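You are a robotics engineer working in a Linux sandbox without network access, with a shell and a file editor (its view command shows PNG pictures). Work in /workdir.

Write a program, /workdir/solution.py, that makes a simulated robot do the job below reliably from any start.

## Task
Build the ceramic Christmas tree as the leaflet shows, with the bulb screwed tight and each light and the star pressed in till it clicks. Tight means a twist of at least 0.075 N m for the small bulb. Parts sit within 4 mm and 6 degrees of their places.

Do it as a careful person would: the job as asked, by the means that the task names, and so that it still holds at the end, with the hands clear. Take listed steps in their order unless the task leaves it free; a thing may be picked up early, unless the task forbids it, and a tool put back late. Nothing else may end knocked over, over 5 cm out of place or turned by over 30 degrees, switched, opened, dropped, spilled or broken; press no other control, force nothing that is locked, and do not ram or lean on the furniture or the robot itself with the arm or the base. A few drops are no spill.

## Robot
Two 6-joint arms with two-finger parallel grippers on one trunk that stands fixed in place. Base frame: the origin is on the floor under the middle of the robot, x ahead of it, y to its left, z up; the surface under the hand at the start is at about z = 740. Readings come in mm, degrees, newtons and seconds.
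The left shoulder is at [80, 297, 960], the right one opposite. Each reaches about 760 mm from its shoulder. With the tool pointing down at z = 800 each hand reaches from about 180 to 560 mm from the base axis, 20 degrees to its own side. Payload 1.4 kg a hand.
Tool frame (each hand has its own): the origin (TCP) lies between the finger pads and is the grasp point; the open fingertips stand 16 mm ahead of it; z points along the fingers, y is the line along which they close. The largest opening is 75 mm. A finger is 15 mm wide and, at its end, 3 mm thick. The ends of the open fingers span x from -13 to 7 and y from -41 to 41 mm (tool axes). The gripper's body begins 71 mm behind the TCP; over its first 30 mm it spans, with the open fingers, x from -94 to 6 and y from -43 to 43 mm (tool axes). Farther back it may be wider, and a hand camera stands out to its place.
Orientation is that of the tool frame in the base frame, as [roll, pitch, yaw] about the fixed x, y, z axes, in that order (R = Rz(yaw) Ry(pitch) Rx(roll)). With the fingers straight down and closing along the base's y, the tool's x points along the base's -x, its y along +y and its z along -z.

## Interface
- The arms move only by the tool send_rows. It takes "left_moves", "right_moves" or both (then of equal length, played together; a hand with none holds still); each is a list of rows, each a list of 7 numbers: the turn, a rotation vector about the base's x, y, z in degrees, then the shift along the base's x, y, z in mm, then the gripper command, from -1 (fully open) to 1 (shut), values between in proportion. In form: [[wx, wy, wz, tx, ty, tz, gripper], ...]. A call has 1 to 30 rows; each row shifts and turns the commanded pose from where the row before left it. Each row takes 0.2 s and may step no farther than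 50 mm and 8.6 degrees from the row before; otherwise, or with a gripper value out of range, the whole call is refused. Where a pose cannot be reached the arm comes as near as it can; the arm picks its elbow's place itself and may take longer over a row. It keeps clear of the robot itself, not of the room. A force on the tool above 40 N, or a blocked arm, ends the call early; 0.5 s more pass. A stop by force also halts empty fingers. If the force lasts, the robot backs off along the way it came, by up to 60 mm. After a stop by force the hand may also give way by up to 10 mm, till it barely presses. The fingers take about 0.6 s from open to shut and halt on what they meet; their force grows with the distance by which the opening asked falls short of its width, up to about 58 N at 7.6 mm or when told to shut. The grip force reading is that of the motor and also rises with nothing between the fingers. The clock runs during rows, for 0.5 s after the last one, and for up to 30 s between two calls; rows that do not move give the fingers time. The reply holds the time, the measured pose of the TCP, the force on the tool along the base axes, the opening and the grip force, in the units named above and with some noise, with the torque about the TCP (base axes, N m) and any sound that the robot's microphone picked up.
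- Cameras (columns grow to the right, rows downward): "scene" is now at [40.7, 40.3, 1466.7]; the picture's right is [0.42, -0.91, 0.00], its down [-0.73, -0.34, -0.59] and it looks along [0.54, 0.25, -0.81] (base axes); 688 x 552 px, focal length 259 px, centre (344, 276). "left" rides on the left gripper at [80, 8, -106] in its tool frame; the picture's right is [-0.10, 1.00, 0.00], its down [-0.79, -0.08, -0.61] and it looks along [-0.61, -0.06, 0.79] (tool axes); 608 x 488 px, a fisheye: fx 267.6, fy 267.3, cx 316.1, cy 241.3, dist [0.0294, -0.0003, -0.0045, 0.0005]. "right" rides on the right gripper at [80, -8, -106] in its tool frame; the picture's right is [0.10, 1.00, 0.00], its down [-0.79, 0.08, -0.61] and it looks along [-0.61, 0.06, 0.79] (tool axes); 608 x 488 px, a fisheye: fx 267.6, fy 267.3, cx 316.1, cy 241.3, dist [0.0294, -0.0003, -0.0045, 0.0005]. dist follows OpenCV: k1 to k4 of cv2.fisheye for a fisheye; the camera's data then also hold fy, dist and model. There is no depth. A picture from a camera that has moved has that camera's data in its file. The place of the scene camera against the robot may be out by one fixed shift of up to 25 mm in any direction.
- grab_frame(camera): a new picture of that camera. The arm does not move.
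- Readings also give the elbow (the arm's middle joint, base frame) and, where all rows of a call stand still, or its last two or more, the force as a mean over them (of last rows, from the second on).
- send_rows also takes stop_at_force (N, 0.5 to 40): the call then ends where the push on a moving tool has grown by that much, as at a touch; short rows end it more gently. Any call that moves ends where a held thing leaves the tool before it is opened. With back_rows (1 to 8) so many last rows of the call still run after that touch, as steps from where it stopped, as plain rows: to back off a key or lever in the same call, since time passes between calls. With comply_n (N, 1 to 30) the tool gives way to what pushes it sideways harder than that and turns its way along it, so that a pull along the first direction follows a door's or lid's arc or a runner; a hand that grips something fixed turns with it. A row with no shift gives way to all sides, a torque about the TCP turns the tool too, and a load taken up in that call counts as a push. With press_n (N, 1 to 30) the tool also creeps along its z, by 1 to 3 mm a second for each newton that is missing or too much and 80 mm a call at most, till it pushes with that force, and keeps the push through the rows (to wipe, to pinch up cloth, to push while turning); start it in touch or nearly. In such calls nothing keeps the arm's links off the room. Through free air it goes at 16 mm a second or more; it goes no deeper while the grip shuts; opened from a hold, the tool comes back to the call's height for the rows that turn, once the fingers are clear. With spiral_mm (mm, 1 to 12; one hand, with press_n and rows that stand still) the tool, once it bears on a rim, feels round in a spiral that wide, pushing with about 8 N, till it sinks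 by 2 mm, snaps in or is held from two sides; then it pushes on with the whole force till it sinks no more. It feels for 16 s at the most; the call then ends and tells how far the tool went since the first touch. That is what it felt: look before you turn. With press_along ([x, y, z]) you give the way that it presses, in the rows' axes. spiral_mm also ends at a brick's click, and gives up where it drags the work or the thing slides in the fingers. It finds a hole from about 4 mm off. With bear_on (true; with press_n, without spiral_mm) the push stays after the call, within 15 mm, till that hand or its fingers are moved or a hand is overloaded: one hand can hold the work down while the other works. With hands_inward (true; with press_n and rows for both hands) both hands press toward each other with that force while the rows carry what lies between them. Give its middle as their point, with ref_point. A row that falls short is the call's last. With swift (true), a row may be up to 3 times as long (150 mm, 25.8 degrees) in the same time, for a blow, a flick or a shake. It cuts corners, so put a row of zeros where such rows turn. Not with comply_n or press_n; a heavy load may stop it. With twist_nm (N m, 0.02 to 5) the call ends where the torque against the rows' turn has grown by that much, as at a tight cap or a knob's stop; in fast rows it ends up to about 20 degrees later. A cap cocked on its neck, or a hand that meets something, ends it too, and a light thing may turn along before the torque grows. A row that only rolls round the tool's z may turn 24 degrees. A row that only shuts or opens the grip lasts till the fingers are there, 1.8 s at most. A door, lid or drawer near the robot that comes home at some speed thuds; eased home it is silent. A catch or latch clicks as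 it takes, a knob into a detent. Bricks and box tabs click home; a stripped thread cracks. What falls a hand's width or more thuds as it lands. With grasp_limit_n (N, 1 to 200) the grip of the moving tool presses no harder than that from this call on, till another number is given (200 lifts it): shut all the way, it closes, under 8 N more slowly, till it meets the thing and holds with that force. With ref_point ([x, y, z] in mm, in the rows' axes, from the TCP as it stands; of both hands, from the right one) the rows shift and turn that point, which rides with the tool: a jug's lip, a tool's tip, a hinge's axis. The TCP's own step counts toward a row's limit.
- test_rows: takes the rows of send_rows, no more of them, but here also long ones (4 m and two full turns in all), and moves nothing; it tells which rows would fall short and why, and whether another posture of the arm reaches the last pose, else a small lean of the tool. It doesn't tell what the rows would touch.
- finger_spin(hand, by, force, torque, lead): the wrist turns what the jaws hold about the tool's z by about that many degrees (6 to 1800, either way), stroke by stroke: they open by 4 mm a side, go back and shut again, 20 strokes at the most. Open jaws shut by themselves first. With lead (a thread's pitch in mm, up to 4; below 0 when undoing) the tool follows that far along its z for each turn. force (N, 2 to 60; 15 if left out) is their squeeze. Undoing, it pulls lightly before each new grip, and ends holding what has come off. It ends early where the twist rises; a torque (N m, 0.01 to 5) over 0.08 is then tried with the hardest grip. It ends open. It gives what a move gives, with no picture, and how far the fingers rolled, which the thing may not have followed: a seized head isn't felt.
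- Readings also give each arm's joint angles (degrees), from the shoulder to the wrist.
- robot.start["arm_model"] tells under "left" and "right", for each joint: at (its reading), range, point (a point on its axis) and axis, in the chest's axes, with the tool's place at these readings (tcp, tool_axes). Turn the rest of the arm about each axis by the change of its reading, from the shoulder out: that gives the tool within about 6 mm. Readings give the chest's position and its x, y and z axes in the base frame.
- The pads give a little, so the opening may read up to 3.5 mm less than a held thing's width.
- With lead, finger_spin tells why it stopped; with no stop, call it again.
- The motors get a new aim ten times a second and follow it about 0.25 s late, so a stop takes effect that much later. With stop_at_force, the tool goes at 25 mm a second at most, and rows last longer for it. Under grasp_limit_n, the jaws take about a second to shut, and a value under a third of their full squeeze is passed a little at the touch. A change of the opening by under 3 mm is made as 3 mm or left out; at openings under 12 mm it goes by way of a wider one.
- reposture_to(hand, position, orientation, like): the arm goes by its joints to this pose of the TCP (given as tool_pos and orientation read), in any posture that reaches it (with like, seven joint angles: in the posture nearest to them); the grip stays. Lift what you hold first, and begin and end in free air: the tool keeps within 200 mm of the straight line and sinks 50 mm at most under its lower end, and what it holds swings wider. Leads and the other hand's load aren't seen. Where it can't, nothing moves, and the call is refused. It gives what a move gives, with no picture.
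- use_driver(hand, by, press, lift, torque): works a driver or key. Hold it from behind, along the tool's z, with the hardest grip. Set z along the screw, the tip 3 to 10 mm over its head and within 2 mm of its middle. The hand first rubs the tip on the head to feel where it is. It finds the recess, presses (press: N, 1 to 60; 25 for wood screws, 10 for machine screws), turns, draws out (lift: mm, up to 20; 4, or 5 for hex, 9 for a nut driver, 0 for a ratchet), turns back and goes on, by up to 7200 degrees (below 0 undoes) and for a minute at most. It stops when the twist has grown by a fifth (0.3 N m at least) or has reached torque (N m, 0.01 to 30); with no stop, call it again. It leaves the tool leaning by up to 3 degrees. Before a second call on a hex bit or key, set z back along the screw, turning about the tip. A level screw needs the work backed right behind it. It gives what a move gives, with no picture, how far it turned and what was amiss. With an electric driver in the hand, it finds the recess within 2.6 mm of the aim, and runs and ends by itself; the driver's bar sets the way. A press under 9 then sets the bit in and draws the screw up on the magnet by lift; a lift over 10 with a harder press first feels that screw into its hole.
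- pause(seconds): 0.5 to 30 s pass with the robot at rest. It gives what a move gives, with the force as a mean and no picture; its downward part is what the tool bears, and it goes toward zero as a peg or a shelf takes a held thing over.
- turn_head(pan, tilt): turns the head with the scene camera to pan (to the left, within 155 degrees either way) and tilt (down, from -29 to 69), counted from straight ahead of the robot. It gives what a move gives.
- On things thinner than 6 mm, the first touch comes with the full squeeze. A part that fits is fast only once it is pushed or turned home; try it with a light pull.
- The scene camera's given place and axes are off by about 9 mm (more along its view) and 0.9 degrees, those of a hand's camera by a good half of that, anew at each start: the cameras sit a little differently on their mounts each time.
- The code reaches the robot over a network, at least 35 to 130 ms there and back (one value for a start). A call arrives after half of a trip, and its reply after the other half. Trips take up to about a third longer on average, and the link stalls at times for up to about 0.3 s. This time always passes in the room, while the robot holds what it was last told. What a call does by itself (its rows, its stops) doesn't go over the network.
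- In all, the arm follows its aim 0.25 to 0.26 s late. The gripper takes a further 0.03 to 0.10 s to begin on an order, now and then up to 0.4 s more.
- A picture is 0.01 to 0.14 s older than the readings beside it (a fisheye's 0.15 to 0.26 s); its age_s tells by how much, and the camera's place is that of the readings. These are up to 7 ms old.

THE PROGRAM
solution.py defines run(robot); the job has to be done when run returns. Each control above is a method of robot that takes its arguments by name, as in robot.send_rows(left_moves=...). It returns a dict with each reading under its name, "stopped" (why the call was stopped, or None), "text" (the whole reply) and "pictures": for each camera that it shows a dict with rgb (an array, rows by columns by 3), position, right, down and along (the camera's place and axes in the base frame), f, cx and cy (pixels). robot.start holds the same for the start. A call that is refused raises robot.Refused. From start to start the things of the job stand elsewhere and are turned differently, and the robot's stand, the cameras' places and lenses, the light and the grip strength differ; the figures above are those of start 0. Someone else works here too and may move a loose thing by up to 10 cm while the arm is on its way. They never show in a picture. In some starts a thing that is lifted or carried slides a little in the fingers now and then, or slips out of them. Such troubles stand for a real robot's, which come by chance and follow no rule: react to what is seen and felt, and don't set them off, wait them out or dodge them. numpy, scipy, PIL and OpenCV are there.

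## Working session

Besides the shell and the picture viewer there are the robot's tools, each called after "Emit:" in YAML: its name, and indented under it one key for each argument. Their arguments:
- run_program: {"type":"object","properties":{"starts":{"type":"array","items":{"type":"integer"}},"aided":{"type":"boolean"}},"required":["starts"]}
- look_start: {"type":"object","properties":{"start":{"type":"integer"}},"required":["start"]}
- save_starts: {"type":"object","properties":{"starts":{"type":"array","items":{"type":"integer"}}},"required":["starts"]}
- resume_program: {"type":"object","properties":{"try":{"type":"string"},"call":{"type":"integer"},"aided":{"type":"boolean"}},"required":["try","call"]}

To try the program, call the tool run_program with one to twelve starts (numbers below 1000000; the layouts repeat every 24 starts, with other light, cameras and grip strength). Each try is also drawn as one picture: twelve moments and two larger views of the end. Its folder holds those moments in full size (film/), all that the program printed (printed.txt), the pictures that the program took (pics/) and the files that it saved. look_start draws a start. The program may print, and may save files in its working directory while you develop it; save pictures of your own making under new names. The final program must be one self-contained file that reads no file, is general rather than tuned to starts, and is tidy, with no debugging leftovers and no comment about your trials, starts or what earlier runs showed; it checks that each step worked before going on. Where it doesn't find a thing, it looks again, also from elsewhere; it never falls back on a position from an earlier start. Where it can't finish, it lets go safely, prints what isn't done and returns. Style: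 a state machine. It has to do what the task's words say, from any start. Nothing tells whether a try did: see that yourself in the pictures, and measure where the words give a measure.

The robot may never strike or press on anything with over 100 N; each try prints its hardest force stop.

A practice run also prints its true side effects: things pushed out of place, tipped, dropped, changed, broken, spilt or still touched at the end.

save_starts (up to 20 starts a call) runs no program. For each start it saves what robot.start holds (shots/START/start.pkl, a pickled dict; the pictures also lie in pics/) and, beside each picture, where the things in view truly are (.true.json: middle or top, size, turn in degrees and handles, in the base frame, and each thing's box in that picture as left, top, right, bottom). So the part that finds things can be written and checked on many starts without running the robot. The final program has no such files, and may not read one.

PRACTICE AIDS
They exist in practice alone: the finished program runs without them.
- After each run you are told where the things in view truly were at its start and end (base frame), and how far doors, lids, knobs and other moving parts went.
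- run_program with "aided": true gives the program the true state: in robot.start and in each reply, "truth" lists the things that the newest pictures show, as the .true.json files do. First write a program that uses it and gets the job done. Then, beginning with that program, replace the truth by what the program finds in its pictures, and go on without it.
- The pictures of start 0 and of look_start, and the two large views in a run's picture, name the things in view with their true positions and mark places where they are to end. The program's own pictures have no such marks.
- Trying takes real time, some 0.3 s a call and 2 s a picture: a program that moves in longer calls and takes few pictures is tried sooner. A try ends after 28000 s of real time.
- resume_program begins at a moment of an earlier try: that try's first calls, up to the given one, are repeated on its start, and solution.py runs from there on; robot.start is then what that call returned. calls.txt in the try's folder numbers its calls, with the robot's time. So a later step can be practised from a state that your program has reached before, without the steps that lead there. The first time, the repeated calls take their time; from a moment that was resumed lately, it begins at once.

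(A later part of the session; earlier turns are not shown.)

```bash
cd /workdir/dev; cat src/55_plan.py src/58_hands.py
```

```text
# ---------------------------------------------------------------- planning

Grasp = collections.namedtuple("Grasp", "arm yaw pitch gap slide", defaults=[0.0])
Stroke = collections.namedtuple("Stroke", "arm pose pull")
# Pitches of the right hand as it sets a piece in upright. The higher tiers leave less room beside the left hand.
SETTING_PITCHES = {"bulb": (55,), "red": (55, 65, 50), "yellow": (55, 65, 50), "blue": (65,), "star": (55,)}
HOLDING_PITCH = 25
RISE = 45.0


def fits(arm, pose, gap, obstacles, rise=RISE, spare=3.0):
    """Whether an arm can come straight down on a pose, with room to spare. With under none, a finger may brush."""
    position, rotation = pose
    if np.linalg.norm(position - rotation @ [44, 0, 240] - arm.foot) > 600:
        return False
    hand = arm.hand(position + 4 * UP, rotation, gap)
    hand[2 * len(FINGER):, 3] += max(2 * spare, 4 - spare)
    if obstacles.room(hand) < spare:
        return False
    low = arm.solve(position, rotation, spare=max(spare + 1, 1.5))
    high = None if low is None else arm.solve(position + rise * UP, rotation, low, spare=max(spare + 1, 1.5))
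    return high is not None and min(obstacles.room(arm.body(high, gap)), obstacles.room(arm.body(low)[-6:])) > 8


def holding(thing, grasp):
    """A grasp with its heading counted from that of the piece as it would lie: the fingers pull it square."""
    if isinstance(thing, Tier):
        return grasp
    if not thing.lying:
        return grasp._replace(yaw=0, pitch=grasp.pitch - 90)
    return grasp._replace(yaw=90 * round((grasp.yaw - thing.yaw) / 90))


def laying(laid, hold):
    """Pose of the tool that lays a piece down."""
    position, rotation = laid.grasp(laid.yaw + hold.yaw, max(hold.pitch, -35), hold.slide)
    return position + (1.0 + 0.3 * max(-35 - hold.pitch, 0)) * UP, rotation


class Planner:
    """Chooses grasps and places."""

    def __init__(self, scene, left, right):
        self.scene, self.left, self.right = scene, left, right

    def workable(self, thing, grasps, obstacles, spare=3.0):
        """Those grasps that have room and have not failed on a thing that lay just so."""
        failed = [grasp for place, grasp in self.scene.failures if apart(place, thing.middle) < 10]
        for grasp in grasps:
            if not any(grasp.arm is old.arm and grasp.pitch == old.pitch and abs(wrap(grasp.yaw - old.yaw)) < 10
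                       for old in failed):
                if fits(grasp.arm, thing.grasp(grasp.yaw, grasp.pitch, grasp.slide), grasp.gap, obstacles, spare=spare):
                    yield grasp

    def for_setting(self, piece, obstacles):
        """A grasp with which the right hand can set the piece in, or None."""
        pitches, gap = SETTING_PITCHES[piece.kind], piece.width + 17
        if piece.lying:
            ways = [(piece.yaw, pitch - 90 + 18 * (piece.axes[2, 2] > 0.2)) for pitch in pitches if pitch >= 55]
        elif piece.kind == "star":
            ways = [(piece.yaw + way + skew, pitches[0]) for skew in either_way(15, 30) for way in (0, 180)]
            gap = 40
        else:
            ways = [(bearing(piece.foot - self.right.foot) + side, pitch)
                    for pitch in pitches for side in either_way(25, 50, 75)]
        return next(self.workable(piece, [Grasp(self.right, *way, gap) for way in ways], obstacles), None)

    def for_moving(self, piece, obstacles, easy=False):
        """Grasps with which the piece can be lifted and laid down, the better first."""
        arms = sorted((self.left, self.right), key=lambda arm: apart(arm.foot, piece.foot))
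        width, pitches = piece.width, (10, 25, -10, 35, 45, -25, -35)

        def lengthwise(gap, skews=(0,), slides=(0,), pitches=pitches):
            return [Grasp(arm, piece.yaw + way + skew, pitch, gap + 0.2 * abs(skew), slide) for skew in skews
                    for slide in slides for pitch in pitches for arm in arms for way in (0, 180)]

        if not piece.lying:
            sideways = [Grasp(arm, bearing(piece.foot - arm.foot) + side, pitch, 28)
                        for arm in arms for pitch in (50, 45) for side in either_way(25, 50, 75)]
            yield from self.workable(piece, sideways, obstacles)
            return
        yield from self.workable(piece, lengthwise(width + 17) + lengthwise(width + 10, either_way(15)), obstacles)
        if not easy and piece.kind != "star":
            endwise = lengthwise(piece.length - 2, (90,), pitches=(*pitches, 50))
            askew = lengthwise(width + 10, either_way(15, 30), either_way(7), (*pitches, 50))
            by_peg = lengthwise(13, either_way(15), (-14,)) * (piece.kind in COLOURS)
            for spare in (3.0, 1.0, -1.5):
                yield from self.workable(piece, endwise + askew + by_peg, obstacles, spare)

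    def resting_places(self, piece, obstacles, ready=True):
        """The piece laid in free places: ready for the right hand to set it in, or else just easy to take again."""
        for place in self.scene.places():
            if obstacles.room(np.array([[*place[:2], place[2] + 48, 0]])) > 44:
                yaws = bearing(place - self.right.foot) + np.array([-90, 90, -70, 70, -105, 105])
                for yaw in yaws if ready else range(0, 360, 90):
                    laid = Piece.laid(piece.kind, place, yaw, place[2])
                    if between(placed(laid.bulk(), laid.foot, laid.axes), obstacles.balls) > 24:
                        if self.for_setting(laid, obstacles) if ready else any(self.for_moving(laid, obstacles, True)):
                            yield laid

    def place_for(self, piece, grasps, later=()):
        """One of the grasps, and a place to lay the piece that stays handy once the later things stand. Or None.

        The last few places that are ready for setting are kept for pieces that are due at once.
        """
        now = self.scene.obstacles(piece)
        then = now.plus(later)
        ready = list(self.resting_places(piece, then))
        aside = (laid for laid in self.resting_places(piece, then, False)
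                 if all(apart(laid.middle, other.middle) > 60 for other in [piece, *ready]))
        scarce = later and len({tuple(laid.middle.round()) for laid in ready}) < 4
        for places in (aside, ready) if scarce else (ready, aside):
            for grasp in grasps:
                places, fresh = itertools.tee(places)
                for laid in fresh:
                    if fits(grasp.arm, laying(laid, grasp), grasp.gap, now):
                        return grasp, laid
        return None

    def detour(self, piece, later=()):
        """A grasp on a piece and a better place for it, or None."""
        grasps = itertools.islice(self.for_moving(piece, self.scene.obstacles(piece)), 8)
        holds = {holding(piece, grasp): grasp for grasp in list(grasps)[::-1]}
        choice = holds and self.place_for(piece, list(holds)[::-1], later)
        return (holds[choice[0]], choice[1]) if choice else None

    def stroke(self, piece):
        """How shut fingers, laid flat on a piece that lies too far off to be taken, can roll it nearer. Or None."""
        obstacles = self.scene.obstacles(piece)
        arm = min((self.left, self.right), key=lambda arm: apart(arm.foot, piece.middle))
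        out = heading(bearing(piece.middle - arm.foot))
        for beyond, pitch, spin in itertools.product((24, 19, 14, 9), (55, 60), (90, -90)):
            rotation = attitude(bearing(out), pitch) @ turn([0, 0, spin])
            position, pull = piece.middle + beyond * out - rotation @ [3, 0, 16], -1.4 * beyond * out
            if apart(arm.foot, piece.middle) > 650 and all(
                    fits(arm, (at, rotation), 0, obstacles, spare=0.5) for at in (position, position + pull)):
                return Stroke(arm, (position, rotation), pull)
        return None

    def hindered(self, piece, later):
        """Whether a piece had better be moved before the later things stand."""
        now = self.scene.obstacles(piece)
        then = now.plus(later)
        best = list(itertools.islice(self.for_moving(piece, now), 1))
        return not (self.for_setting(piece, then) or any(self.for_moving(piece, then, easy=True))
                    or any(self.workable(piece, best, then)))

    def for_carrying(self, tier, foot, yaw, pitches=(20, 30, 10, 40, 50), slide=0.0, spare=3.0):
        """A grasp on a tier or the base, and a heading near yaw at which it can be set on a place. Or None."""
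        arm, goal = self.left, copy.copy(tier)
        goal.foot, obstacles = foot, self.scene.obstacles(tier)
        grasps = [Grasp(arm, bearing(tier.foot - arm.foot) + side, pitch, 75, slide)
                  for pitch in pitches for side in either_way(20, 45)]
        for grasp in self.workable(tier, grasps, obstacles, spare):
            for side in either_way(20, 40, 60):
                if fits(arm, goal.grasp(yaw + side, grasp.pitch, slide), 60, obstacles, 75, spare):
                    return grasp, yaw + side
        return None

    def for_drawing(self, tier):
        """A grasp on a far tier, a heading, and a free place nearer to the arm on which to set it. Or None."""
        obstacles, out = self.scene.obstacles(tier), bearing(tier.foot - self.left.foot)
        rim = np.array([[*((tier.ring + 7) * heading(a) + 25 * UP), 0] for a in range(0, 360, 20)])
        for spare, back, side in itertools.product((3.0, 0.5), (130, 100, 70, 40), either_way(30)):
            place = np.r_[(tier.foot - back * heading(out + side))[:2], TABLE]
            if obstacles.room(rim + [*place, 0]) > 15:
                carry = self.for_carrying(tier, place, out, (55, 60, 65, 70, 74, 78), 2.0, spare)
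                if carry:
                    return *carry, place
        return None

    def station(self, place, obstacles):
        """Bearing from a tree at this place on which the right hand can set in all lights and the star, or None."""
        for station in bearing(self.right.foot - place) + np.array(either_way(10, 20, 30)):
            poses = [(self.left, np.r_[place[:2], 820], attitude(bearing(place - self.left.foot)))]
            for tier in self.scene.tiers:
                ghost = tier.at(place)
                mouth = ghost.foot + tier.mouth * UP + tier.ring * heading(station)
                poses += [(self.left, *ghost.grasp(station + 90 + turn_by, HOLDING_PITCH))
                          for turn_by in (0, 360 / tier.count)]
                poses += [(self.right, *Piece.stood(tier.colour, mouth).grasp(station + 180, pitch))
                          for pitch in SETTING_PITCHES[tier.colour][:2]]
            star = Piece.stood("star", ghost.foot + ghost.height * UP)
            poses.append((self.right, *star.grasp(station + 180, SETTING_PITCHES["star"][0])))
            if all(fits(arm, pose, 60, obstacles, 32) for arm, *pose in poses):
                return station
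        return None

    def site(self):
        """The nearest place for the base at which both arms can do all their work, and its station. Or None."""
        scene, base = self.scene, self.scene.base
        fixed = scene.obstacles(base, *[piece for piece in scene.pieces if piece.kind != "star"])

        def cost(place):
            return apart(place, base.foot) + 40 * len(self.in_the_way(place))

        for step, margin in ((12, 1.0), (7, 0.4)):
            grid = [base.foot + [x, y, 0] for x in np.arange(-28, 15) * step for y in np.arange(-28, 23) * step]
            for place in sorted((place for place in grid if apart(place, base.foot) < 250), key=cost):
                moved = margin * (apart(place, base.foot) > 1)
                rim = np.array([[*place[:2], 790, 0]]) + [[*(85 * heading(a)), 0] for a in range(0, 360, 15)]
                near, far = apart(place, self.left.foot), apart(place, self.right.foot)
                if 320 + 10 * moved < near < 470 - 15 * moved and far < 660 - 15 * moved:
                    if not moved or min(fixed.room(rim - [0, 0, 28, 0]), fixed.room(rim) - 10) > 15 * margin:
                        station = self.station(place, fixed)
                        if station is not None:
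                            return place, station
        return None

    def in_the_way(self, place):
        """The pieces that the base would come near on its way to a place."""
        start = self.scene.base.foot
        way = np.linspace(start, place, 8)[:, :2]
        return [piece for piece in self.scene.pieces if apart(place, start) > 1
                and cdist(way, placed(piece.bulk(), piece.foot, piece.axes)[:, :2]).min() < 90]


# ---------------------------------------------------------------- handling

# What the two cameras aim at: the colour and shape for the setting hand's camera, then for the watching one.
SOCKET_MARKS = (("white", SOCKET), ("dark", SOCKET_HOLE))
WELL_MARKS = (("dark", WELL),) * 2
STEM_MARKS = (("dark", lathe([(-14, 9.2), (0, 9.2)])),) * 2


class Hands:
    """Taking, putting, turning and pressing things, each with its check."""

    def __init__(self, rig, scene):
        self.rig, self.scene, self.left, self.right = rig, scene, rig.left, rig.right

    def check_place(self, thing, arm, within):
        """Look whether a thing still lies as was planned for. Returns by how much it has turned."""
        was = copy.copy(thing)
        if not find_again(self.rig.look(arm), self.scene, thing):
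            raise Trouble(f"the {thing.name} is not where it was")
        turned = 0.0
        if isinstance(thing, Piece):
            turned = wrap(thing.yaw - was.yaw, 360 if thing.lying else 180) + 90 * (thing.lying != was.lying)
        if abs(turned) > 15 or apart(thing.middle, was.middle) > within:
            raise Moved(f"the {thing.name} lies otherwise than was thought")
        return turned

    def take(self, thing, grasp, look=True):
        """Look at a thing from just above it, come down and shut the fingers on it."""
        rig, arm = self.rig, grasp.arm
        self.scene.failures.append((thing.middle, grasp))
        pose = thing.grasp(grasp.yaw, grasp.pitch, grasp.slide)
        rig.make_way(arm, rig.track(arm, [pose], arm.home))
        if arm.gap < max(grasp.gap, 50) - 3:
            rig.jaws(arm, max(grasp.gap, 50))
        rig.hover(arm, pose, RISE)
        yaw = grasp.yaw + (self.check_place(thing, arm, 12) if look else 0.0)
        if arm.solve(*thing.grasp(yaw, grasp.pitch, grasp.slide), arm.q, 1.2) is None:
            raise Moved(f"the {thing.name} lies farther off than was thought")
        if arm.gap > grasp.gap + 3:
            rig.jaws(arm, grasp.gap)
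        rig.descend(arm, *thing.grasp(yaw, grasp.pitch, grasp.slide), 30, 10, free=isinstance(thing, Tier))
        if arm.force[2] > 7:
            rig.shift(arm, (arm.force[2] - 4) / 5 * UP)
        hold = holding(thing, grasp._replace(yaw=yaw))
        endwise = isinstance(thing, Piece) and hold.yaw % 180 == 90
        rig.jaws(arm, 0, 15 if endwise else 30 if thing.kind == "bulb" else 200)
        odd = endwise or (isinstance(thing, Piece) and grasp.slide)
        if not (2.0 < arm.gap < grasp.gap - 4 if odd else -5 < arm.gap - thing.width < 3):
            raise Trouble(f"the {thing.name} is not well in the fingers")
        self.scene.failures.pop()
        arm.take_up(thing, hold)

    @staticmethod
    def check_grip(arm):
        if arm.gap < 2.0:
            raise Trouble(f"the {arm.held.name} has left the fingers")

    def lift(self, arm, by=RISE):
        arm.weight = arm.held.weight
        self.rig.shift(arm, by * UP)
        self.check_grip(arm)

    def release(self, arm, gap, back=0.0):
        """Take any push off, open the fingers and draw them away."""
        self.rig.ease(arm)
        self.rig.jaws(arm, gap)
        arm.let_go()
        self.rig.shift(arm, 30 * UP - back * arm.pose()[1][:, 2], 15)

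    def lay(self, arm, laid):
        """Lay the held piece down."""
        piece, (position, rotation) = arm.held, laying(laid, arm.hold)
        bulk = placed(arm.bulk, position, rotation)
        position = position + max(laid.middle[2] - laid.radius - (bulk[:, 2] - bulk[:, 3]).min() - 1, 0) * UP
        self.rig.hover(arm, (position, rotation), RISE)
        self.check_grip(arm)
        self.rig.descend(arm, position, rotation, 30, 10, free=False)
        piece.foot, piece.axes, piece.shape = laid.foot, laid.axes, laid.shape
        self.release(arm, max(arm.hold.gap, 24))

    def put_down(self, arm):
        """Lower what is held till it touches, and let go."""
        rows = {arm.name + "_moves": [[0, 0, 0, 0, 0, -12, arm.grip]] * 30}
        self.rig.call("send_rows", stop_at_force=4, **rows)
        arm.aim, arm.push = arm.q.copy(), None
        self.release(arm, 75)

    def move(self, piece, grasp, laid):
        self.take(piece, grasp)
        self.lift(grasp.arm)
        self.lay(grasp.arm, laid)

    def rake(self, piece, stroke):
        """Lay the shut fingers flat on a piece and roll it nearer."""
        rig, arm, (position, rotation) = self.rig, stroke.arm, stroke.pose
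        rig.jaws(arm, 0)
        rig.hover(arm, stroke.pose, RISE)
        self.check_place(piece, arm, 10)
        rig.descend(arm, position, rotation, 30, 6, free=False)
        rig.follow(arm, rig.track(arm, [(position + k / 4 * stroke.pull, rotation) for k in range(1, 5)], arm.q), 2.5)
        rig.shift(arm, RISE * UP, 6)
        if not find_again(rig.look(arm), self.scene, piece):
            raise Trouble(f"the {piece.name} has rolled out of sight")

    def stand(self, foot, yaw, rise):
        """Set the held tier or base on a place. Returns how much higher than expected it has come to rest."""
        rig, arm, tier = self.rig, self.left, self.left.held
        pose = arm.holding_upright(foot, yaw)
        rig.hover(arm, pose, rise)
        self.check_grip(arm)
        rig.descend(arm, pose[0] + 18 * UP, pose[1], rise - 18, 10)
        rig.descend(arm, *arm.holding_upright(foot, yaw), 18, 5, free=False)
        arm.weight = 0.0
        rig.press(arm, 1)
        rig.press(arm, 3)
        tier.foot, tier.axes = np.array(foot), turn([0, 0, bearing(arm.pose()[1] @ arm.held_axes[:, 0])])
        rig.ease(arm)
        return arm.where(arm.held_at)[2] - foot[2]

    def swing(self, tier, socket, station, side=90):
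        """Take a stacked tier by its collar and turn it till a socket points to the station.

        The hand ends with its heading so many degrees to the side of the station.
        """
        rig, arm, gap = self.rig, self.left, min(75, tier.width + 35)

        def due():
            return wrap(station - tier.yaw - 360 * socket / tier.count)

        for _ in range(5):
            start = np.clip(side - due(), 50, 185)
            self.take(tier, Grasp(arm, station + start, HOLDING_PITCH, gap))
            by = np.clip(due(), side - start - 10, side - start + 10)
            poses = [tier.grasp(station + start + by * k, HOLDING_PITCH, 2)
                     for k in np.linspace(0, 1, 3 + int(abs(by) / 10))]
            angles = rig.track(arm, poses, arm.q)
            rig.make_way(arm, angles[::2])
            if abs(by) > 1:
                arm.weight = tier.weight
                rig.follow(arm, angles, 20, 2, 1.5)
                arm.weight = 0.0
                tier.axes = turn([0, 0, bearing(arm.pose()[1] @ arm.held_axes[:, 0])])
            if abs(due()) < 5:
                return
            self.release(arm, gap)
        raise Trouble(f"the {tier.name} does not turn")

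    def screw(self, torque):
        """Take the bulb anew from above and give it a turn. Returns whether that was stopped by the given twist."""
        rig, arm, base = self.rig, self.left, self.scene.base
        rotation = attitude(bearing(base.foot - arm.foot))
        rig.make_way(arm, rig.track(arm, [(base.foot + 74 * UP, rotation)], arm.home))
        rig.hover(arm, (base.foot + 74 * UP, rotation), 50)
        rig.pin(arm)
        rig.jaws(arm, 50)
        if not find_again(rig.look(arm), self.scene, base):
            raise Trouble("the base is not where it was")
        self.scene.carry_along(base)
        rig.descend(arm, base.foot + 74 * UP, rotation, 40)
        if not 16 < rig.jaws(arm, 0, 15) < 25:
            self.scene.fitted.clear()
            raise Trouble("the bulb does not stand in its socket")
        reply = rig.call("finger_spin", hand=arm.name, by=360, force=15, torque=torque, lead=2)
        arm.aim = arm.q.copy()
        rig.jaws(arm, 50)
        rig.shift(arm, (base.foot[2] + 124 - arm.pose()[0][2]) * UP)
        return "twist" in (reply["stopped"] or "")

    def offset(self, mouths, marks):
        """The way from the end of the piece in the right hand to a mouth, and that mouth as each camera sees it."""
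        arm, piece = self.right, self.right.held
        near, far = self.rig.look(arm), self.rig.look(self.left)
        end, axes = near.tool_at + near.tool_axes @ arm.held_at, near.tool_axes @ arm.held_axes
        mouths = [sight(near, *marks[0], mouths[0], 10), sight(far, *marks[1], mouths[1], 2.5)]
        ends = [sight(near, piece.end_colour, piece.end, end, 10, axes)]
        ends.append(sight(far, piece.end_colour, piece.end, ends[0][0] + mouths[1][0] - mouths[0][0], 7, axes))
        if min(mouths[0][1], mouths[1][1], ends[0][1], ends[1][1] + 0.15) < 0.45:
            raise Trouble(f"the {piece.name} and its place are not seen well enough")
        arm.held_at = near.tool_axes.T @ (ends[0][0] - near.tool_at)
        end, mouth = (crossing(near, a[0], far, b[0]) for a, b in (ends, mouths))
        return mouth - end, [place for place, _ in mouths]

    def depth(self, mouth, marks):
        """How far below a mouth the end of the piece in the right hand lies."""
        view = self.rig.look(self.right)
        end = view.tool_at + view.tool_axes @ self.right.held_at
        seen, part = sight(view, *marks[0], np.r_[end[:2], mouth[2]], 10)
        return seen[2] - end[2] if part > 0.45 and apart(seen, end) < 2.5 else 0.0

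    def insert(self, mouth, yaw, marks):
        """Sink the piece in the right hand into a mouth that the left camera has found. Returns the way to it.

        It comes down a little short of the mouth and slides on under a light push, till it drops in.
        """
        rig, arm, piece, short = self.rig, self.right, self.right.held, -heading(yaw)
        position, rotation = arm.holding_upright(mouth, yaw)
        rig.hover(arm, (position, rotation), 18, insist=False)
        self.check_grip(arm)
        mouths, leeways = [mouth, mouth], itertools.cycle(either_way(1.2))
        position, leeway = arm.pose()[0], next(leeways)
        for attempt in range(12):
            miss, mouths = self.offset(mouths, marks)
            miss, slack = miss - leeway * short, 0.1 * min(attempt, 6)
            ahead, aside, below = miss @ turn([0, 0, yaw])
            position = position + (miss + 4 * UP + short) * (1.0 if attempt < 2 else 0.6)
            if attempt and abs(ahead - 1) < 1.1 + slack and abs(aside) < 0.55 + slack and -8 < below < -1:
                rig.clicked = False
                rig.drive(arm, arm.held_at, [(miss + short + 0.5 * UP, 0.1), (miss + short - 0.5 * UP, 3),
                                             (miss + 0.3 * short - 6 * UP, 3)])
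                if rig.clicked or self.depth(mouths[0], marks) > 2.4:
                    return miss
                rig.ease(arm)
                leeway = next(leeways)
            rig.descend(arm, position, rotation, 12)
        raise Trouble(f"the {piece.name} does not find its way in")

    def click(self, way):
        """Press the piece in the right hand home, ever harder till it is heard to click."""
        for stages in ([(7, 11), (10, 16)], [(12, 19)], [(13, 22)], [(15, 22)]):
            self.rig.drive(self.right, self.right.held_at, [(way - depth * UP, force) for depth, force in stages])
            if self.rig.clicked:
                return
        raise Trouble(f"the {self.right.held.name} does not click")

    def watch(self, mouth, station):
        """The left camera's view of a mouth from the side, from where it leaves room for the right hand's piece."""
        rig, arm, right = self.rig, self.left, self.right
        poses = [right.holding_upright(mouth + rise * UP, station + 180) for rise in (18, 0) if right.held]
        taken = np.vstack([NO_BALLS] + [right.body(q) for q in rig.track(right, poses, right.home)])
        obstacles = self.scene.obstacles(right.held).plus(arm=taken)
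        rig.jaws(arm, 75)
        for distance, side, pitch in itertools.product((225, 250, 275), either_way(15, 30), (50, 40, 30, 20)):
            rotation = attitude(station + 90 + side, pitch)
            camera = mouth - distance * heading(station + 90 + side) + 0.36 * distance * UP
            q = arm.solve(camera - rotation @ arm.mount()[0], rotation, spare=3)
            if q is not None and obstacles.room(arm.body(q)) > 18:
                rig.go(arm, q)
                return rig.look(arm)
        raise Trouble("the left camera finds no place to watch from")
```

```bash
cd /workdir/dev; cat src/60_builder.py; cat tail.py lib.py
```

```text
# ---------------------------------------------------------------- the job

class Builder:
    """The job as a state machine: each state does one step, checks it and names the next state."""

    def __init__(self, robot):
        self.scene = Scene()
        self.rig = Rig(robot, self.scene)
        self.left, self.right = self.rig.arms
        self.hands, self.planner = Hands(self.rig, self.scene), Planner(self.scene, self.left, self.right)
        self.site, self.station, self.surveys, self.trims, self.troubles = None, None, 0, 0, []
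        self.ready = self.tight = False

    def step(self, state):
        """Run one state. Trouble leads to recovery, and too much of it to giving up."""
        try:
            following = getattr(self, state)()
        except (Trouble, ValueError, cv2.error) as trouble:
            print(f"{state}: {trouble}")
            self.troubles.append(state)
            if state == "give_up":
                return None
            if len(self.troubles) > 10:
                return "give_up"
            return "choose" if isinstance(trouble, Moved) else "recover"
        if state in ("set_bulb", "stack", "light", "star"):
            self.troubles = []
        return following

    def fitted(self, kind):
        return any(piece.kind == kind for piece in self.scene.fitted)

    def calibrate(self):
        """Let each camera see the board's holes from many sides, to learn how arm and camera truly stand."""
        rig, views, middle = self.rig, [], {}
        for arm in rig.arms:
            arm.calibration = np.zeros(17)
            rig.jaws(arm, 75)
            rig.park(arm)
        for arm in rig.arms:
            for guess in ([450, 0], [450, -120], [450, 120], [330, 0], [560, 0]):
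                view = rig.view(arm, [*guess, BOARD_TOP], (340, 300), pitches=(20, 35, 45))
                middle[arm] = rough_board(view) if view else None
                if middle[arm] is not None:
                    break
            else:
                raise Trouble("the board is not to be seen")
            for q in viewpoints(arm, middle[arm], 9):
                rig.go(arm, q)
                views.append(rig.look(arm))
            rig.park(arm)
        calibration = Calibration(rig.arms, views, middle)
        overview = self.overview()
        self.scene.board = calibration.board
        views += overview
        calibration.use_lights(views, gather([light for view in views for light in lights_in(view, self.scene)]))
        self.scene.board = calibration.board
        take_stock(self.scene, overview)
        return "choose"

    def overview(self):
        """Pictures of the whole table, each time from other places."""
        rig, views = self.rig, []
        shift = np.array([(0, 0), (-40, 70), (40, -70), (-70, -40)][self.surveys % 4])
        self.surveys += 1
        for arm, row in ((self.right, (-250, 0)), (self.left, (230, 480, 700))):
            views += [rig.view(arm, [*(shift + (350, y)), TABLE], (330, 290, 400), pitches=(10, 20, 30)) for y in row]
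            views += [rig.view(arm, [*(shift + (620, y)), TABLE], (330, 360), pitches=(25, 35, 45)) for y in row[::-1]]
            rig.park(arm)
        return [view for view in views if view]

    def survey(self):
        take_stock(self.scene, self.overview())
        return "choose"

    def choose(self):
        """The next step of the leaflet."""
        tier = self.scene.top
        if tier.foot is None:
            raise Trouble("the base is not to be seen")
        if tier is self.scene.base:
            if not self.ready or apart(self.site, tier.foot) > 12:
                return "plan"
            if not self.tight:
                return "tighten" if self.fitted("bulb") else "set_bulb"
        if len(tier.filled) < tier.count:
            return "light"
        if tier is not self.scene.tiers[-1]:
            return "stack"
        return "inspect" if self.fitted("star") else "star"

    def plan(self):
        """Settle where the tree is to stand, and from which side the pieces go in."""
        choice = self.planner.site()
        if choice is None:
            raise Trouble("there is no place for the tree that both arms reach")
        self.site, self.station, self.ready = *choice, False
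        return "clear"

    def clear(self):
        """Lay aside the pieces that are in the base's way, or that the tree would make hard to get at."""
        scene, planner = self.scene, self.planner
        tree = [tier.at(self.site, 3) for tier in scene.tiers]
        for piece in sorted(scene.loose("bulb", *COLOURS), key=lambda piece: apart(piece.middle, self.site)):
            later = tree[:("bulb", *COLOURS).index(piece.kind)]
            for _ in range(8):
                if not (piece in planner.in_the_way(self.site) or planner.hindered(piece, later)):
                    break
                if not self.improve([piece], tree):
                    break
        self.ready = apart(self.site, scene.base.foot) < 8
        return "choose" if self.ready else "shift"

    def shift(self):
        """Bring the base to where both arms can work on it."""
        hands, base = self.hands, self.scene.base
        carry = self.planner.for_carrying(base, self.site, bearing(self.site - self.left.foot))
        if carry is None or self.planner.in_the_way(self.site):
            raise Trouble("the base cannot be brought nearer")
        hands.take(base, carry[0])
        hands.lift(self.left, 25)
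        if hands.stand(self.site, carry[1], 25) > 4:
            raise Trouble("the base does not stand flat")
        hands.release(self.left, 75)
        self.scene.carry_along(base)
        return "clear"

    def improve(self, pieces, later=()):
        """Move one of the pieces to a better place, or else nearer, or else make room round it. Returns if it did."""
        hands, planner = self.hands, self.planner
        for piece in pieces:
            detour = planner.detour(piece, later)
            if detour:
                hands.move(piece, *detour)
                return True
        for piece in pieces:
            stroke = planner.stroke(piece)
            if stroke:
                hands.rake(piece, stroke)
                return True
            for other in sorted(self.scene.loose("bulb", *COLOURS), key=lambda other: apart(other.middle, piece.middle)):
                detour = 0 < apart(other.middle, piece.middle) < 150 and planner.detour(other, later)
                if detour and apart(detour[1].middle, piece.middle) > 150:
                    hands.move(other, *detour)
                    return True
        return False

    def fetch(self, kind):
        """Get a piece of a kind into the right hand, so that it can be set in; by way of a better place if need be."""
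        pieces = self.scene.loose(kind)
        if self.right.held:
            return self.right.held
        if not pieces:
            raise Trouble(f"no loose {NAMES[kind]} is to be seen")
        for _ in range(8):
            for piece in pieces:
                grasp = self.planner.for_setting(piece, self.scene.obstacles(piece))
                if grasp:
                    self.hands.take(piece, grasp)
                    self.hands.lift(self.right)
                    return piece
            if not self.improve(pieces):
                break
        raise Trouble(f"no {NAMES[kind]} lies so that it can be taken")

    def fix(self, piece, mouth):
        """Note that the piece in the right hand now stands in the tree."""
        piece.foot, piece.axes = mouth - PEG_LENGTH * UP, self.right.pose()[1] @ self.right.held_axes
        self.scene.pieces.remove(piece)
        self.scene.fitted.append(piece)

    def set_bulb(self):
        """Stand the bulb in its socket."""
        hands, base = self.hands, self.scene.base
        bulb = self.fetch("bulb")
        if not find_again(hands.watch(base.foot + base.height * UP, self.station), self.scene, base):
            raise Trouble("the base is not where it was")
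        mouth = base.foot + base.height * UP
        hands.insert(mouth, self.station + 180, WELL_MARKS)
        self.fix(bulb, mouth + 8 * UP)
        hands.release(self.right, 40, 40)
        return "tighten"

    def tighten(self):
        """Screw the bulb in, a turn at a time, till the twist stops the wrist three times in a row."""
        stops = 0
        for _ in range(14):
            stops = stops + 1 if self.hands.screw(0.1 + 0.01 * stops) else 0
            if stops == 3:
                self.tight = True
                self.rig.reset(self.left)
                return "choose"
        raise Trouble("the bulb does not come tight")

    def untrue(self, tier):
        """Look at the top of the tree, and if no socket points to the station, turn one there and return True."""
        if not find_again(self.rig.look(self.left), self.scene, tier):
            raise Trouble(f"the {tier.name} is not where it was")
        self.scene.carry_along(tier)
        if tier is self.scene.base or self.trims > 2:
            return False
        socket = min(range(tier.count), key=lambda k: abs(wrap(tier.yaw + 360 * k / tier.count - self.station)))
        if abs(wrap(tier.yaw + 360 * socket / tier.count - self.station)) < 2.5:
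            return False
        self.trims += 1
        self.hands.swing(tier, socket, self.station)
        self.hands.release(self.left, 75)
        return True

    def stack(self):
        """Set the next tier on the tree."""
        rig, hands, arm, below, tier = self.rig, self.hands, self.left, self.scene.top, self.scene.next_tier
        if tier.foot is None:
            raise Trouble(f"the {tier.name} is not to be seen")
        carry = self.planner.for_carrying(tier, np.r_[below.foot[:2], tier.seat], self.station + 110)
        if carry is None:
            return "draw"
        grasp, yaw = carry
        rig.jaws(arm, 75)
        if tier.level == TABLE:
            rig.hover(arm, tier.at(below.foot).grasp(yaw, grasp.pitch), 15)
            if self.untrue(below):
                return "choose"
        hands.take(tier, grasp)
        hands.lift(arm)
        if hands.stand(below.foot + (tier.seat - below.level) * UP, yaw, 75) > 6:
            raise Trouble(f"the {tier.name} does not go down on its seat")
        tier.stacked, tier.level, self.trims = True, tier.seat, 0
        hands.release(arm, 75)
        return "choose"

    def draw(self):
        """Bring the next tier nearer where it stands too far off for a good grasp."""
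        hands, arm, tier = self.hands, self.left, self.scene.next_tier
        view = self.rig.view(arm, tier.foot, (250, 290, 330, 400))
        if not (view and find_again(view, self.scene, tier)):
            raise Trouble(f"the {tier.name} is not where it was")
        choice = self.planner.for_drawing(tier)
        if choice is None or apart(tier.foot, arm.foot) < 500:
            raise Trouble(f"the {tier.name} cannot be reached")
        grasp, yaw, place = choice
        hands.take(tier, grasp, look=False)
        hands.lift(arm, 30)
        hands.stand(place, yaw, 30)
        hands.release(arm, 75)
        return "stack"

    def light(self):
        """The left hand turns the next socket to the station and holds the tier down, the right presses a light in."""
        rig, hands, tier = self.rig, self.hands, self.scene.top
        light = self.fetch(tier.colour)
        beside = tier.foot + (tier.ring + 60) * heading(self.station)
        rig.hover(self.right, self.right.holding_upright(beside, self.station + 180), 55)
        socket = min(set(range(tier.count)) - set(tier.filled),
                     key=lambda k: (tier.yaw + 360 * k / tier.count - self.station + 25) % 360)
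        hands.swing(tier, socket, self.station, 90 + 12 * (len(self.troubles) % 3 == 2))
        for force in (9, 20):
            rig.press(self.left, force)
        mouths = open_sockets(rig.look(self.left), tier.socket(socket), 28)
        if not len(mouths):
            raise Trouble(f"no open socket of the {tier.name} is to be seen")
        mouth = min(mouths, key=lambda mouth: apart(mouth, tier.socket(socket)))
        hands.click(hands.insert(mouth, self.station + 180, SOCKET_MARKS))
        tier.filled.append(socket)
        self.scene.pieces.remove(light)
        hands.release(self.right, 26, 25)
        hands.release(self.left, min(75, tier.width + 35))
        return "choose"

    def star(self):
        """Press the star into the top, its plane along a line of the sockets."""
        rig, hands, tier = self.rig, self.hands, self.scene.top
        rig.jaws(self.left, 75)
        rig.hover(self.left, tier.grasp(self.station + 110, HOLDING_PITCH), 60)
        if self.untrue(tier):
            return "choose"
        star, mouth = self.fetch("star"), tier.foot + tier.height * UP
        mouth = sight(hands.watch(mouth, self.station), *STEM_MARKS[1], mouth, 10)[0]
        hands.click(hands.insert(mouth, self.station + 180, STEM_MARKS))
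        self.fix(star, mouth)
        across = abs(wrap(star.yaw - self.station, 180)) > 45
        tier.axes = turn([0, 0, self.station - 90 * across + wrap(tier.yaw - self.station, 90)])
        hands.release(self.right, self.right.gap + 24, 30)
        return "inspect"

    def inspect(self):
        """Turn the star with its tier if it has gone in across the sockets' line, and see that it stands on the top."""
        rig, hands, tier, star = self.rig, self.hands, self.scene.top, self.scene.fitted[-1]
        rig.park(self.right)
        if abs(wrap(tier.yaw - self.station)) > 5:
            hands.swing(tier, 0, self.station, 180)
            star.axes = tier.axes
            hands.release(self.left, 75)
            rig.shift(self.left, 70 * heading(self.station))
        model = Piece.stood("star", tier.foot + tier.height * UP, self.station)
        if sight(hands.watch(model.foot, self.station), star.colour, model.shape, model.foot, 10, model.axes)[1] < 0.5:
            self.scene.fitted.remove(star)
            raise Trouble("the star does not stand on the tree")
        rig.park(self.left)
        print("The tree is built.")

    def empty(self, arm):
        """Put down what a hand holds, or let go of it where it stands, and draw the hand up."""
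        hands, thing = self.hands, arm.held
        self.rig.ease(arm)
        if thing is None or arm.gap < 2 or (isinstance(thing, Tier) and thing.stacked):
            hands.release(arm, 75 if arm.gap > 15 else 30)
        elif isinstance(thing, Tier):
            hands.lift(arm)
            hands.stand(arm.taken_from, arm.hold.yaw, RISE)
            hands.release(arm, 75)
        else:
            hands.lift(arm, 20)
            choice = self.planner.place_for(thing, [arm.hold])
            if choice is None:
                raise Trouble(f"there is no place to lay the {thing.name}")
            hands.lay(arm, choice[1])

    def recover(self):
        """Empty the hands, draw both arms back and look at everything anew. If that has failed, the left goes first."""
        arms = self.rig.arms if self.troubles[-1] == "recover" and len(self.troubles) % 2 else self.rig.arms[::-1]
        for arm in arms:
            self.empty(arm)
        for arm in arms:
            self.rig.reset(arm)
        return "survey" if self.scene.extent is not None else "calibrate"

    def give_up(self):
        """Tell what is not done, and let go."""
        scene = self.scene
        undone = ["the bulb"] * (not self.tight)
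        for tier in scene.tiers:
            undone += [f"the {tier.name}"] * (not tier.stacked)
            undone += [f"{tier.count - len(tier.filled)} of the {tier.colour} lights"] * (len(tier.filled) < tier.count)
        print("Not done:", ", ".join(undone + ["the star"] * (not self.fitted("star"))) or "the last check")
        for arm in (self.right, self.left):
            try:
                self.empty(arm)
            except Trouble:
                self.hands.put_down(arm)
        for arm in self.rig.arms:
            self.rig.park(arm)


def run(robot):
    builder, state = Builder(robot), "calibrate"
    while state:
        state = builder.step(state)


import pickle, time, traceback, base64
np.set_printoptions(precision=1,suppress=True,linewidth=170)
class Counter:
    def __init__(s,robot,n): s.r=robot; s.n=n; s.Refused=robot.Refused; s.start=robot.start; s.last=robot.start
    def __getattr__(s,k):
        f=getattr(s.r,k)
        def g(**a):
            s.n+=1; t0=time.time(); r=f(**a); s.last=r; T=BOX.setdefault('T',{}).setdefault(k,[0,0]); T[0]+=1; T[1]+=round(time.time()-t0,1)
            if r.get('truth'): TRUTH[:]=r['truth'] if isinstance(r['truth'],list) else r['truth'].get('things',[])
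            t=[l for l in r['text'].split('\n') if not l.startswith(('left_','right_','chest','head','time_s','left joints','right joints','stopped in','stops so far','taken'))]
            if t: say('   TEXT',' | '.join(t)[:260])
            return r
        return g
TRUTH=[]; VIEWS=[]; LINES=[]; BOX={}
def say(*a,loud=False):
    line='%4d '%BOX['c'].n+' '.join(str(np.round(x,1)) if isinstance(x,(float,np.floating)) else str(x) for x in a); LINES.append(line)
    if loud: builtins.print(line)
_look=Rig.look
def look(s,arm):
    v=_look(s,arm); VIEWS.append(dict(n=BOX['c'].n+1,arm=arm.name,bent=v.bent,cal=arm.calibration.copy(),gains=arm.gains,truth=list(TRUTH),state=BOX.get('state'))); return v
Rig.look=look
def freeze(b):
    r=b.rig.robot; b.rig.robot=None; s=pickle.dumps(b); b.rig.robot=r; return s
def run(robot):
    state='calibrate'; BOX['c']=c=Counter(robot,RESUME[0] if 'RESUME' in globals() else 0); t0=time.time(); STATES={}
    if 'RESUME' in globals():
        import io
        class U(pickle.Unpickler):
            def find_class(s,m,n): return globals()[n] if n in('Builder','Rig','Arm','Scene','Tier','Piece','Push','Grasp','View','Obstacles','Hands','Planner') else super().find_class(m,n)
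        b=U(io.BytesIO(base64.b64decode(RESUME[2]))).load(); b.rig.robot=c; state=RESUME[1]
    else: b=Builder(c)
    BOX['b']=b
    try:
        while state:
            BOX['state']=state
            try: STATES[c.n]=(state,freeze(b))
            except Exception as e: say('freeze',e)
            say('==',state,'t',c.last.get('time_s'),'real',round(time.time()-t0))
            if 'STOP' in globals() and STOP(b,state): break
            state=b.step(state) if hasattr(b,'step') else getattr(b,state)()
    except Exception: say(traceback.format_exc()[-900:].replace('^','').replace('~',''),loud=True)
    finally:
        STATES['end']=STATES[c.n]=(state,freeze(b)) if c.n not in STATES else STATES[c.n]; STATES['end']=(state,freeze(b)); say('end',state,'real',round(time.time()-t0),{k:(v[0],round(v[1])) for k,v in BOX.get('T',{}).items()},loud=True)
        pickle.dump(dict(views=VIEWS,states=STATES),open('log.pkl','wb')); open('log.txt','w').write('\n'.join(LINES)+'\n')
View.__getstate__=lambda s:{k:v for k,v in s.__dict__.items() if k!='rgb'}
def trace(cls,name,fmt):
    f=getattr(cls,name)
    def g(*a,**k):
        try: r=f(*a,**k)
        except Trouble: say('  '+name,'FAILED',BOX.pop('s','')); raise
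        say('  '+name,fmt(r,*a,**k)); return r
    setattr(cls,name,g)
def near_truth(word,at,n=1):
    c=sorted([t for t in TRUTH if word in t['name']],key=lambda t:np.linalg.norm(np.array(t['centre'])-at))[:n]
    return [(t['centre'],t['yaw'],t['tilt'],t['foot_top_z']) for t in c]
trace(Rig,'jaws',lambda r,s,a,g,*x:'%s %g -> %.1f (%.0f N) F %s'%(a.name[0],g,r,BOX['c'].last[a.name+'_finger_force'],a.force))
trace(Hands,'lift',lambda r,s,a,*x:'%s gap %.1f F %s'%(a.name[0],a.gap,a.force))
trace(Rig,'descend',lambda r,s,a,p,R,*x,**k:'%s at %s err %s F %s'%(a.name[0],p,a.pose()[0]-p,a.force))
trace(Rig,'drive',lambda r,s,a,p,st,*x:'%s %s %g at %s F %s %s'%(a.name[0],st[-1][0],st[-1][1],a.where(p),a.force,near_truth(a.held.name.split()[0],a.where(p)) if a.held else ''))
trace(Rig,'reset',lambda r,s,a:'%s %s'%(a.name[0],a.aim-a.q))
trace(Hands,'stand',lambda r,s,f,*x:'%s high %.1f'%(f,r))
_sight=sight
def sight(v,c,sh,o,*a):
    r=_sight(v,c,sh,o,*a); BOX.setdefault('s',[]).append('%s %s %.2f'%(c[0],r[0]-o,r[1])); return r
def _off(r,s,m,k):
    t=' | '.join(BOX.pop('s')); return 'miss %s mouth %s  %s'%(r[0]@turn([0,0,BOX['b'].station+180]),r[1][0],t)
trace(Hands,'offset',_off)
trace(Hands,'depth',lambda r,*a:'%.1f %s'%(r,BOX.pop('s')))
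_fa=find_again
def find_again(v,sc,t):
    a,y=t.middle,t.yaw; r=_fa(v,sc,t); say('  again',t.name,r,t.middle,'d',t.middle-a,'yaw',t.yaw,round(t.yaw-y,1),near_truth(t.name.split()[0],t.middle)); return r
_take=Hands.take
def take(s,t,g,**k): say(' take',t.name,t.middle,g.arm.name,round(g.yaw),g.pitch,g.gap); return _take(s,t,g,**k)
Hands.take=take
import builtins
def print(*a): builtins.print(*a); LINES.append('!!!! '+' '.join(map(str,a)))
for _c in (Builder,Rig,Arm,Scene,Tier,Piece,View,Obstacles,Hands,Planner,Grasp,Push):
    import sys,types
    _m=sys.modules.setdefault('sol',types.ModuleType('sol')); setattr(_m,_c.__name__,_c); _c.__module__='sol'
Tier.__setstate__=lambda s,d: s.__dict__.update({'level': d['seat'] if d['stacked'] else TABLE, 'width': 2*d['collar'], **d})
import glob,pickle,json,os,sys
exec(compile(''.join(open(f).read() for f in sorted(glob.glob('/workdir/dev/src/*.py'))),'/tmp/all.py','exec'))
open('/tmp/all.py','w').write(''.join(open(f).read() for f in sorted(glob.glob('/workdir/dev/src/*.py'))))
np.set_printoptions(precision=2,suppress=True,linewidth=170)
CAL0={'left':[-0.22,0.84,-0.24,-3.9,-0.55,-0.45,0.97,0.64,0.39,-0.63,-0.07,-0.81,-16.36,1.22,0.88,0.07,-1.37],'right':[0.41,0.12,0.08,-1.53,1.58,-1.09,2.38,-1.28,-10.33,-0.41,-0.26,1.34,-7.46,2.03,-1.23,0.03,-1.17]}
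def start(i): return pickle.load(open(f'/workdir/shots/{i}/start.pkl','rb'))
def picture(f):
    d=json.load(open(f[:-4]+'.json')); d['rgb']=cv2.imread(f)[...,::-1].copy(); return d
def arm0(name,st=0,cal=None):
    A=Arm(name,start(st)); A.calibration=np.array((cal or CAL0)[name]); return A
def views(run,cal=None,st=0):
    """View for every hand picture of an XRig run, with its log entry"""
    log=[e for e in pickle.load(open(f'/workdir/runs/{run}/log.pkl','rb')) if 'pic' in e]
    fs=[f for f in sorted(glob.glob(f'/workdir/runs/{run}/pics/*.png')) if not os.path.basename(f).startswith('000')]
    fs=fs[len(fs)-len(log):]; out={}; A={n:arm0(n,st,cal) for n in('left','right')}
    for f,e in zip(fs,log):
        if e['pic']=='scene': continue
        a=A[e['pic']]; k=int(e['pic']=='right'); a.q=e['q'][k]; a.drift=e['drift'][k]
        v=View(picture(f),a); v.e=e; v.f=f; out[os.path.basename(f)[:-4]]=v
    return out
def loose_view(f,a):
    p=picture(f); Rt=picture_axes(p)@a.lens_axes.T; at=np.array(p['position'])-Rt@a.lens_at
    a.q=a.inverse(at,Rt,a.home)[0]; a.drift=np.zeros(6); v=View(p,a); v.f=f; return v
def loose_views(run,cal=None,st=0):
    A={n:arm0(n,st,cal) for n in('left','right')}
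    for n in A: View(start(st)['pictures'][n],A[n])
    return {os.path.basename(f)[:-4]:loose_view(f,A[f[:-4].split('_')[-1]]) for f in sorted(glob.glob(f'/workdir/runs/{run}/pics/*.png')) if 'scene' not in f}
import types,io
_m=sys.modules.setdefault('sol',types.ModuleType('sol'))
for _c in (Builder,Rig,Arm,Scene,Tier,Piece,View,Obstacles,Hands,Planner,Grasp,Push): setattr(_m,_c.__name__,_c); _c.__module__='sol'
def load(run):
    d=sorted(glob.glob(f'/workdir/runs/{run}*'),key=len)[0]; L=pickle.load(open(d+'/log.pkl','rb')); b=pickle.loads(L['states']['end'][1])
    fs=[f for f in sorted(glob.glob(d+'/pics/*.png'),key=lambda f:int(os.path.basename(f).split('_')[0])) if 'scene' not in f and not os.path.basename(f).startswith('000')]
    fs=fs[len(fs)-len(L['views']):]
    class Lazy:
        def __len__(s): return len(fs)
        def __getitem__(s,i):
            if isinstance(i,slice): return [s[k] for k in range(len(fs))[i]]
            e=L['views'][i]; a=getattr(b,e['arm']); v=View(picture(fs[i]),a); v.bent=e['bent']; v.place(); v.e=e; v.f=fs[i]; v.n=e['n']; return v
        def at(s,n): return s[[e['n'] for e in L['views']].index(n)]
        def log(s,n): return s.at(n+1)
        entries=L['views']
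    return b,Lazy(),L['states']
def truth(st):
    T=[]
    for f in glob.glob(f'/workdir/shots/{st%24}/pics/*.true.json'):
        d=json.load(open(f))
        for t in (d['things'] if isinstance(d,dict) else d):
            if not any(t['centre']==u['centre'] for u in T): T.append(t)
    return T
def bgr(im): return np.ascontiguousarray(im[...,::-1].clip(0,255).astype(np.uint8))
def zoom(v,at,half=45,s=8,shapes=(),flip=True):
    c=v.project(at).astype(int); im=bgr(v.rgb); im=cv2.copyMakeBorder(im,100,100,100,100,0)
    im=cv2.resize(im[c[1]+100-half:c[1]+100+half,c[0]+100-half:c[0]+100+half],None,fx=s,fy=s,interpolation=cv2.INTER_CUBIC)
    for k,(sh,o,ax) in enumerate(shapes):
        for p in v.project(outline(v,sh,o,ax)[0]): cv2.circle(im,tuple(((p-c+half+.5)*s).astype(int)),1,[(255,0,255),(0,255,255),(255,255,0),(0,255,0)][k%4],-1)
    return np.ascontiguousarray(im[::-1,::-1]) if flip else im
def sheet(ims,cols,f='/tmp/m.png'):
    ims=list(ims)+[np.zeros_like(ims[0])]*(-len(ims)%cols); cv2.imwrite(f,np.vstack([np.hstack(ims[i:i+cols]) for i in range(0,len(ims),cols)]))
Tier.__setstate__=lambda s,d: s.__dict__.update({'level': d['seat'] if d['stacked'] else TABLE, 'width': 2*d['collar'], **d})
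```

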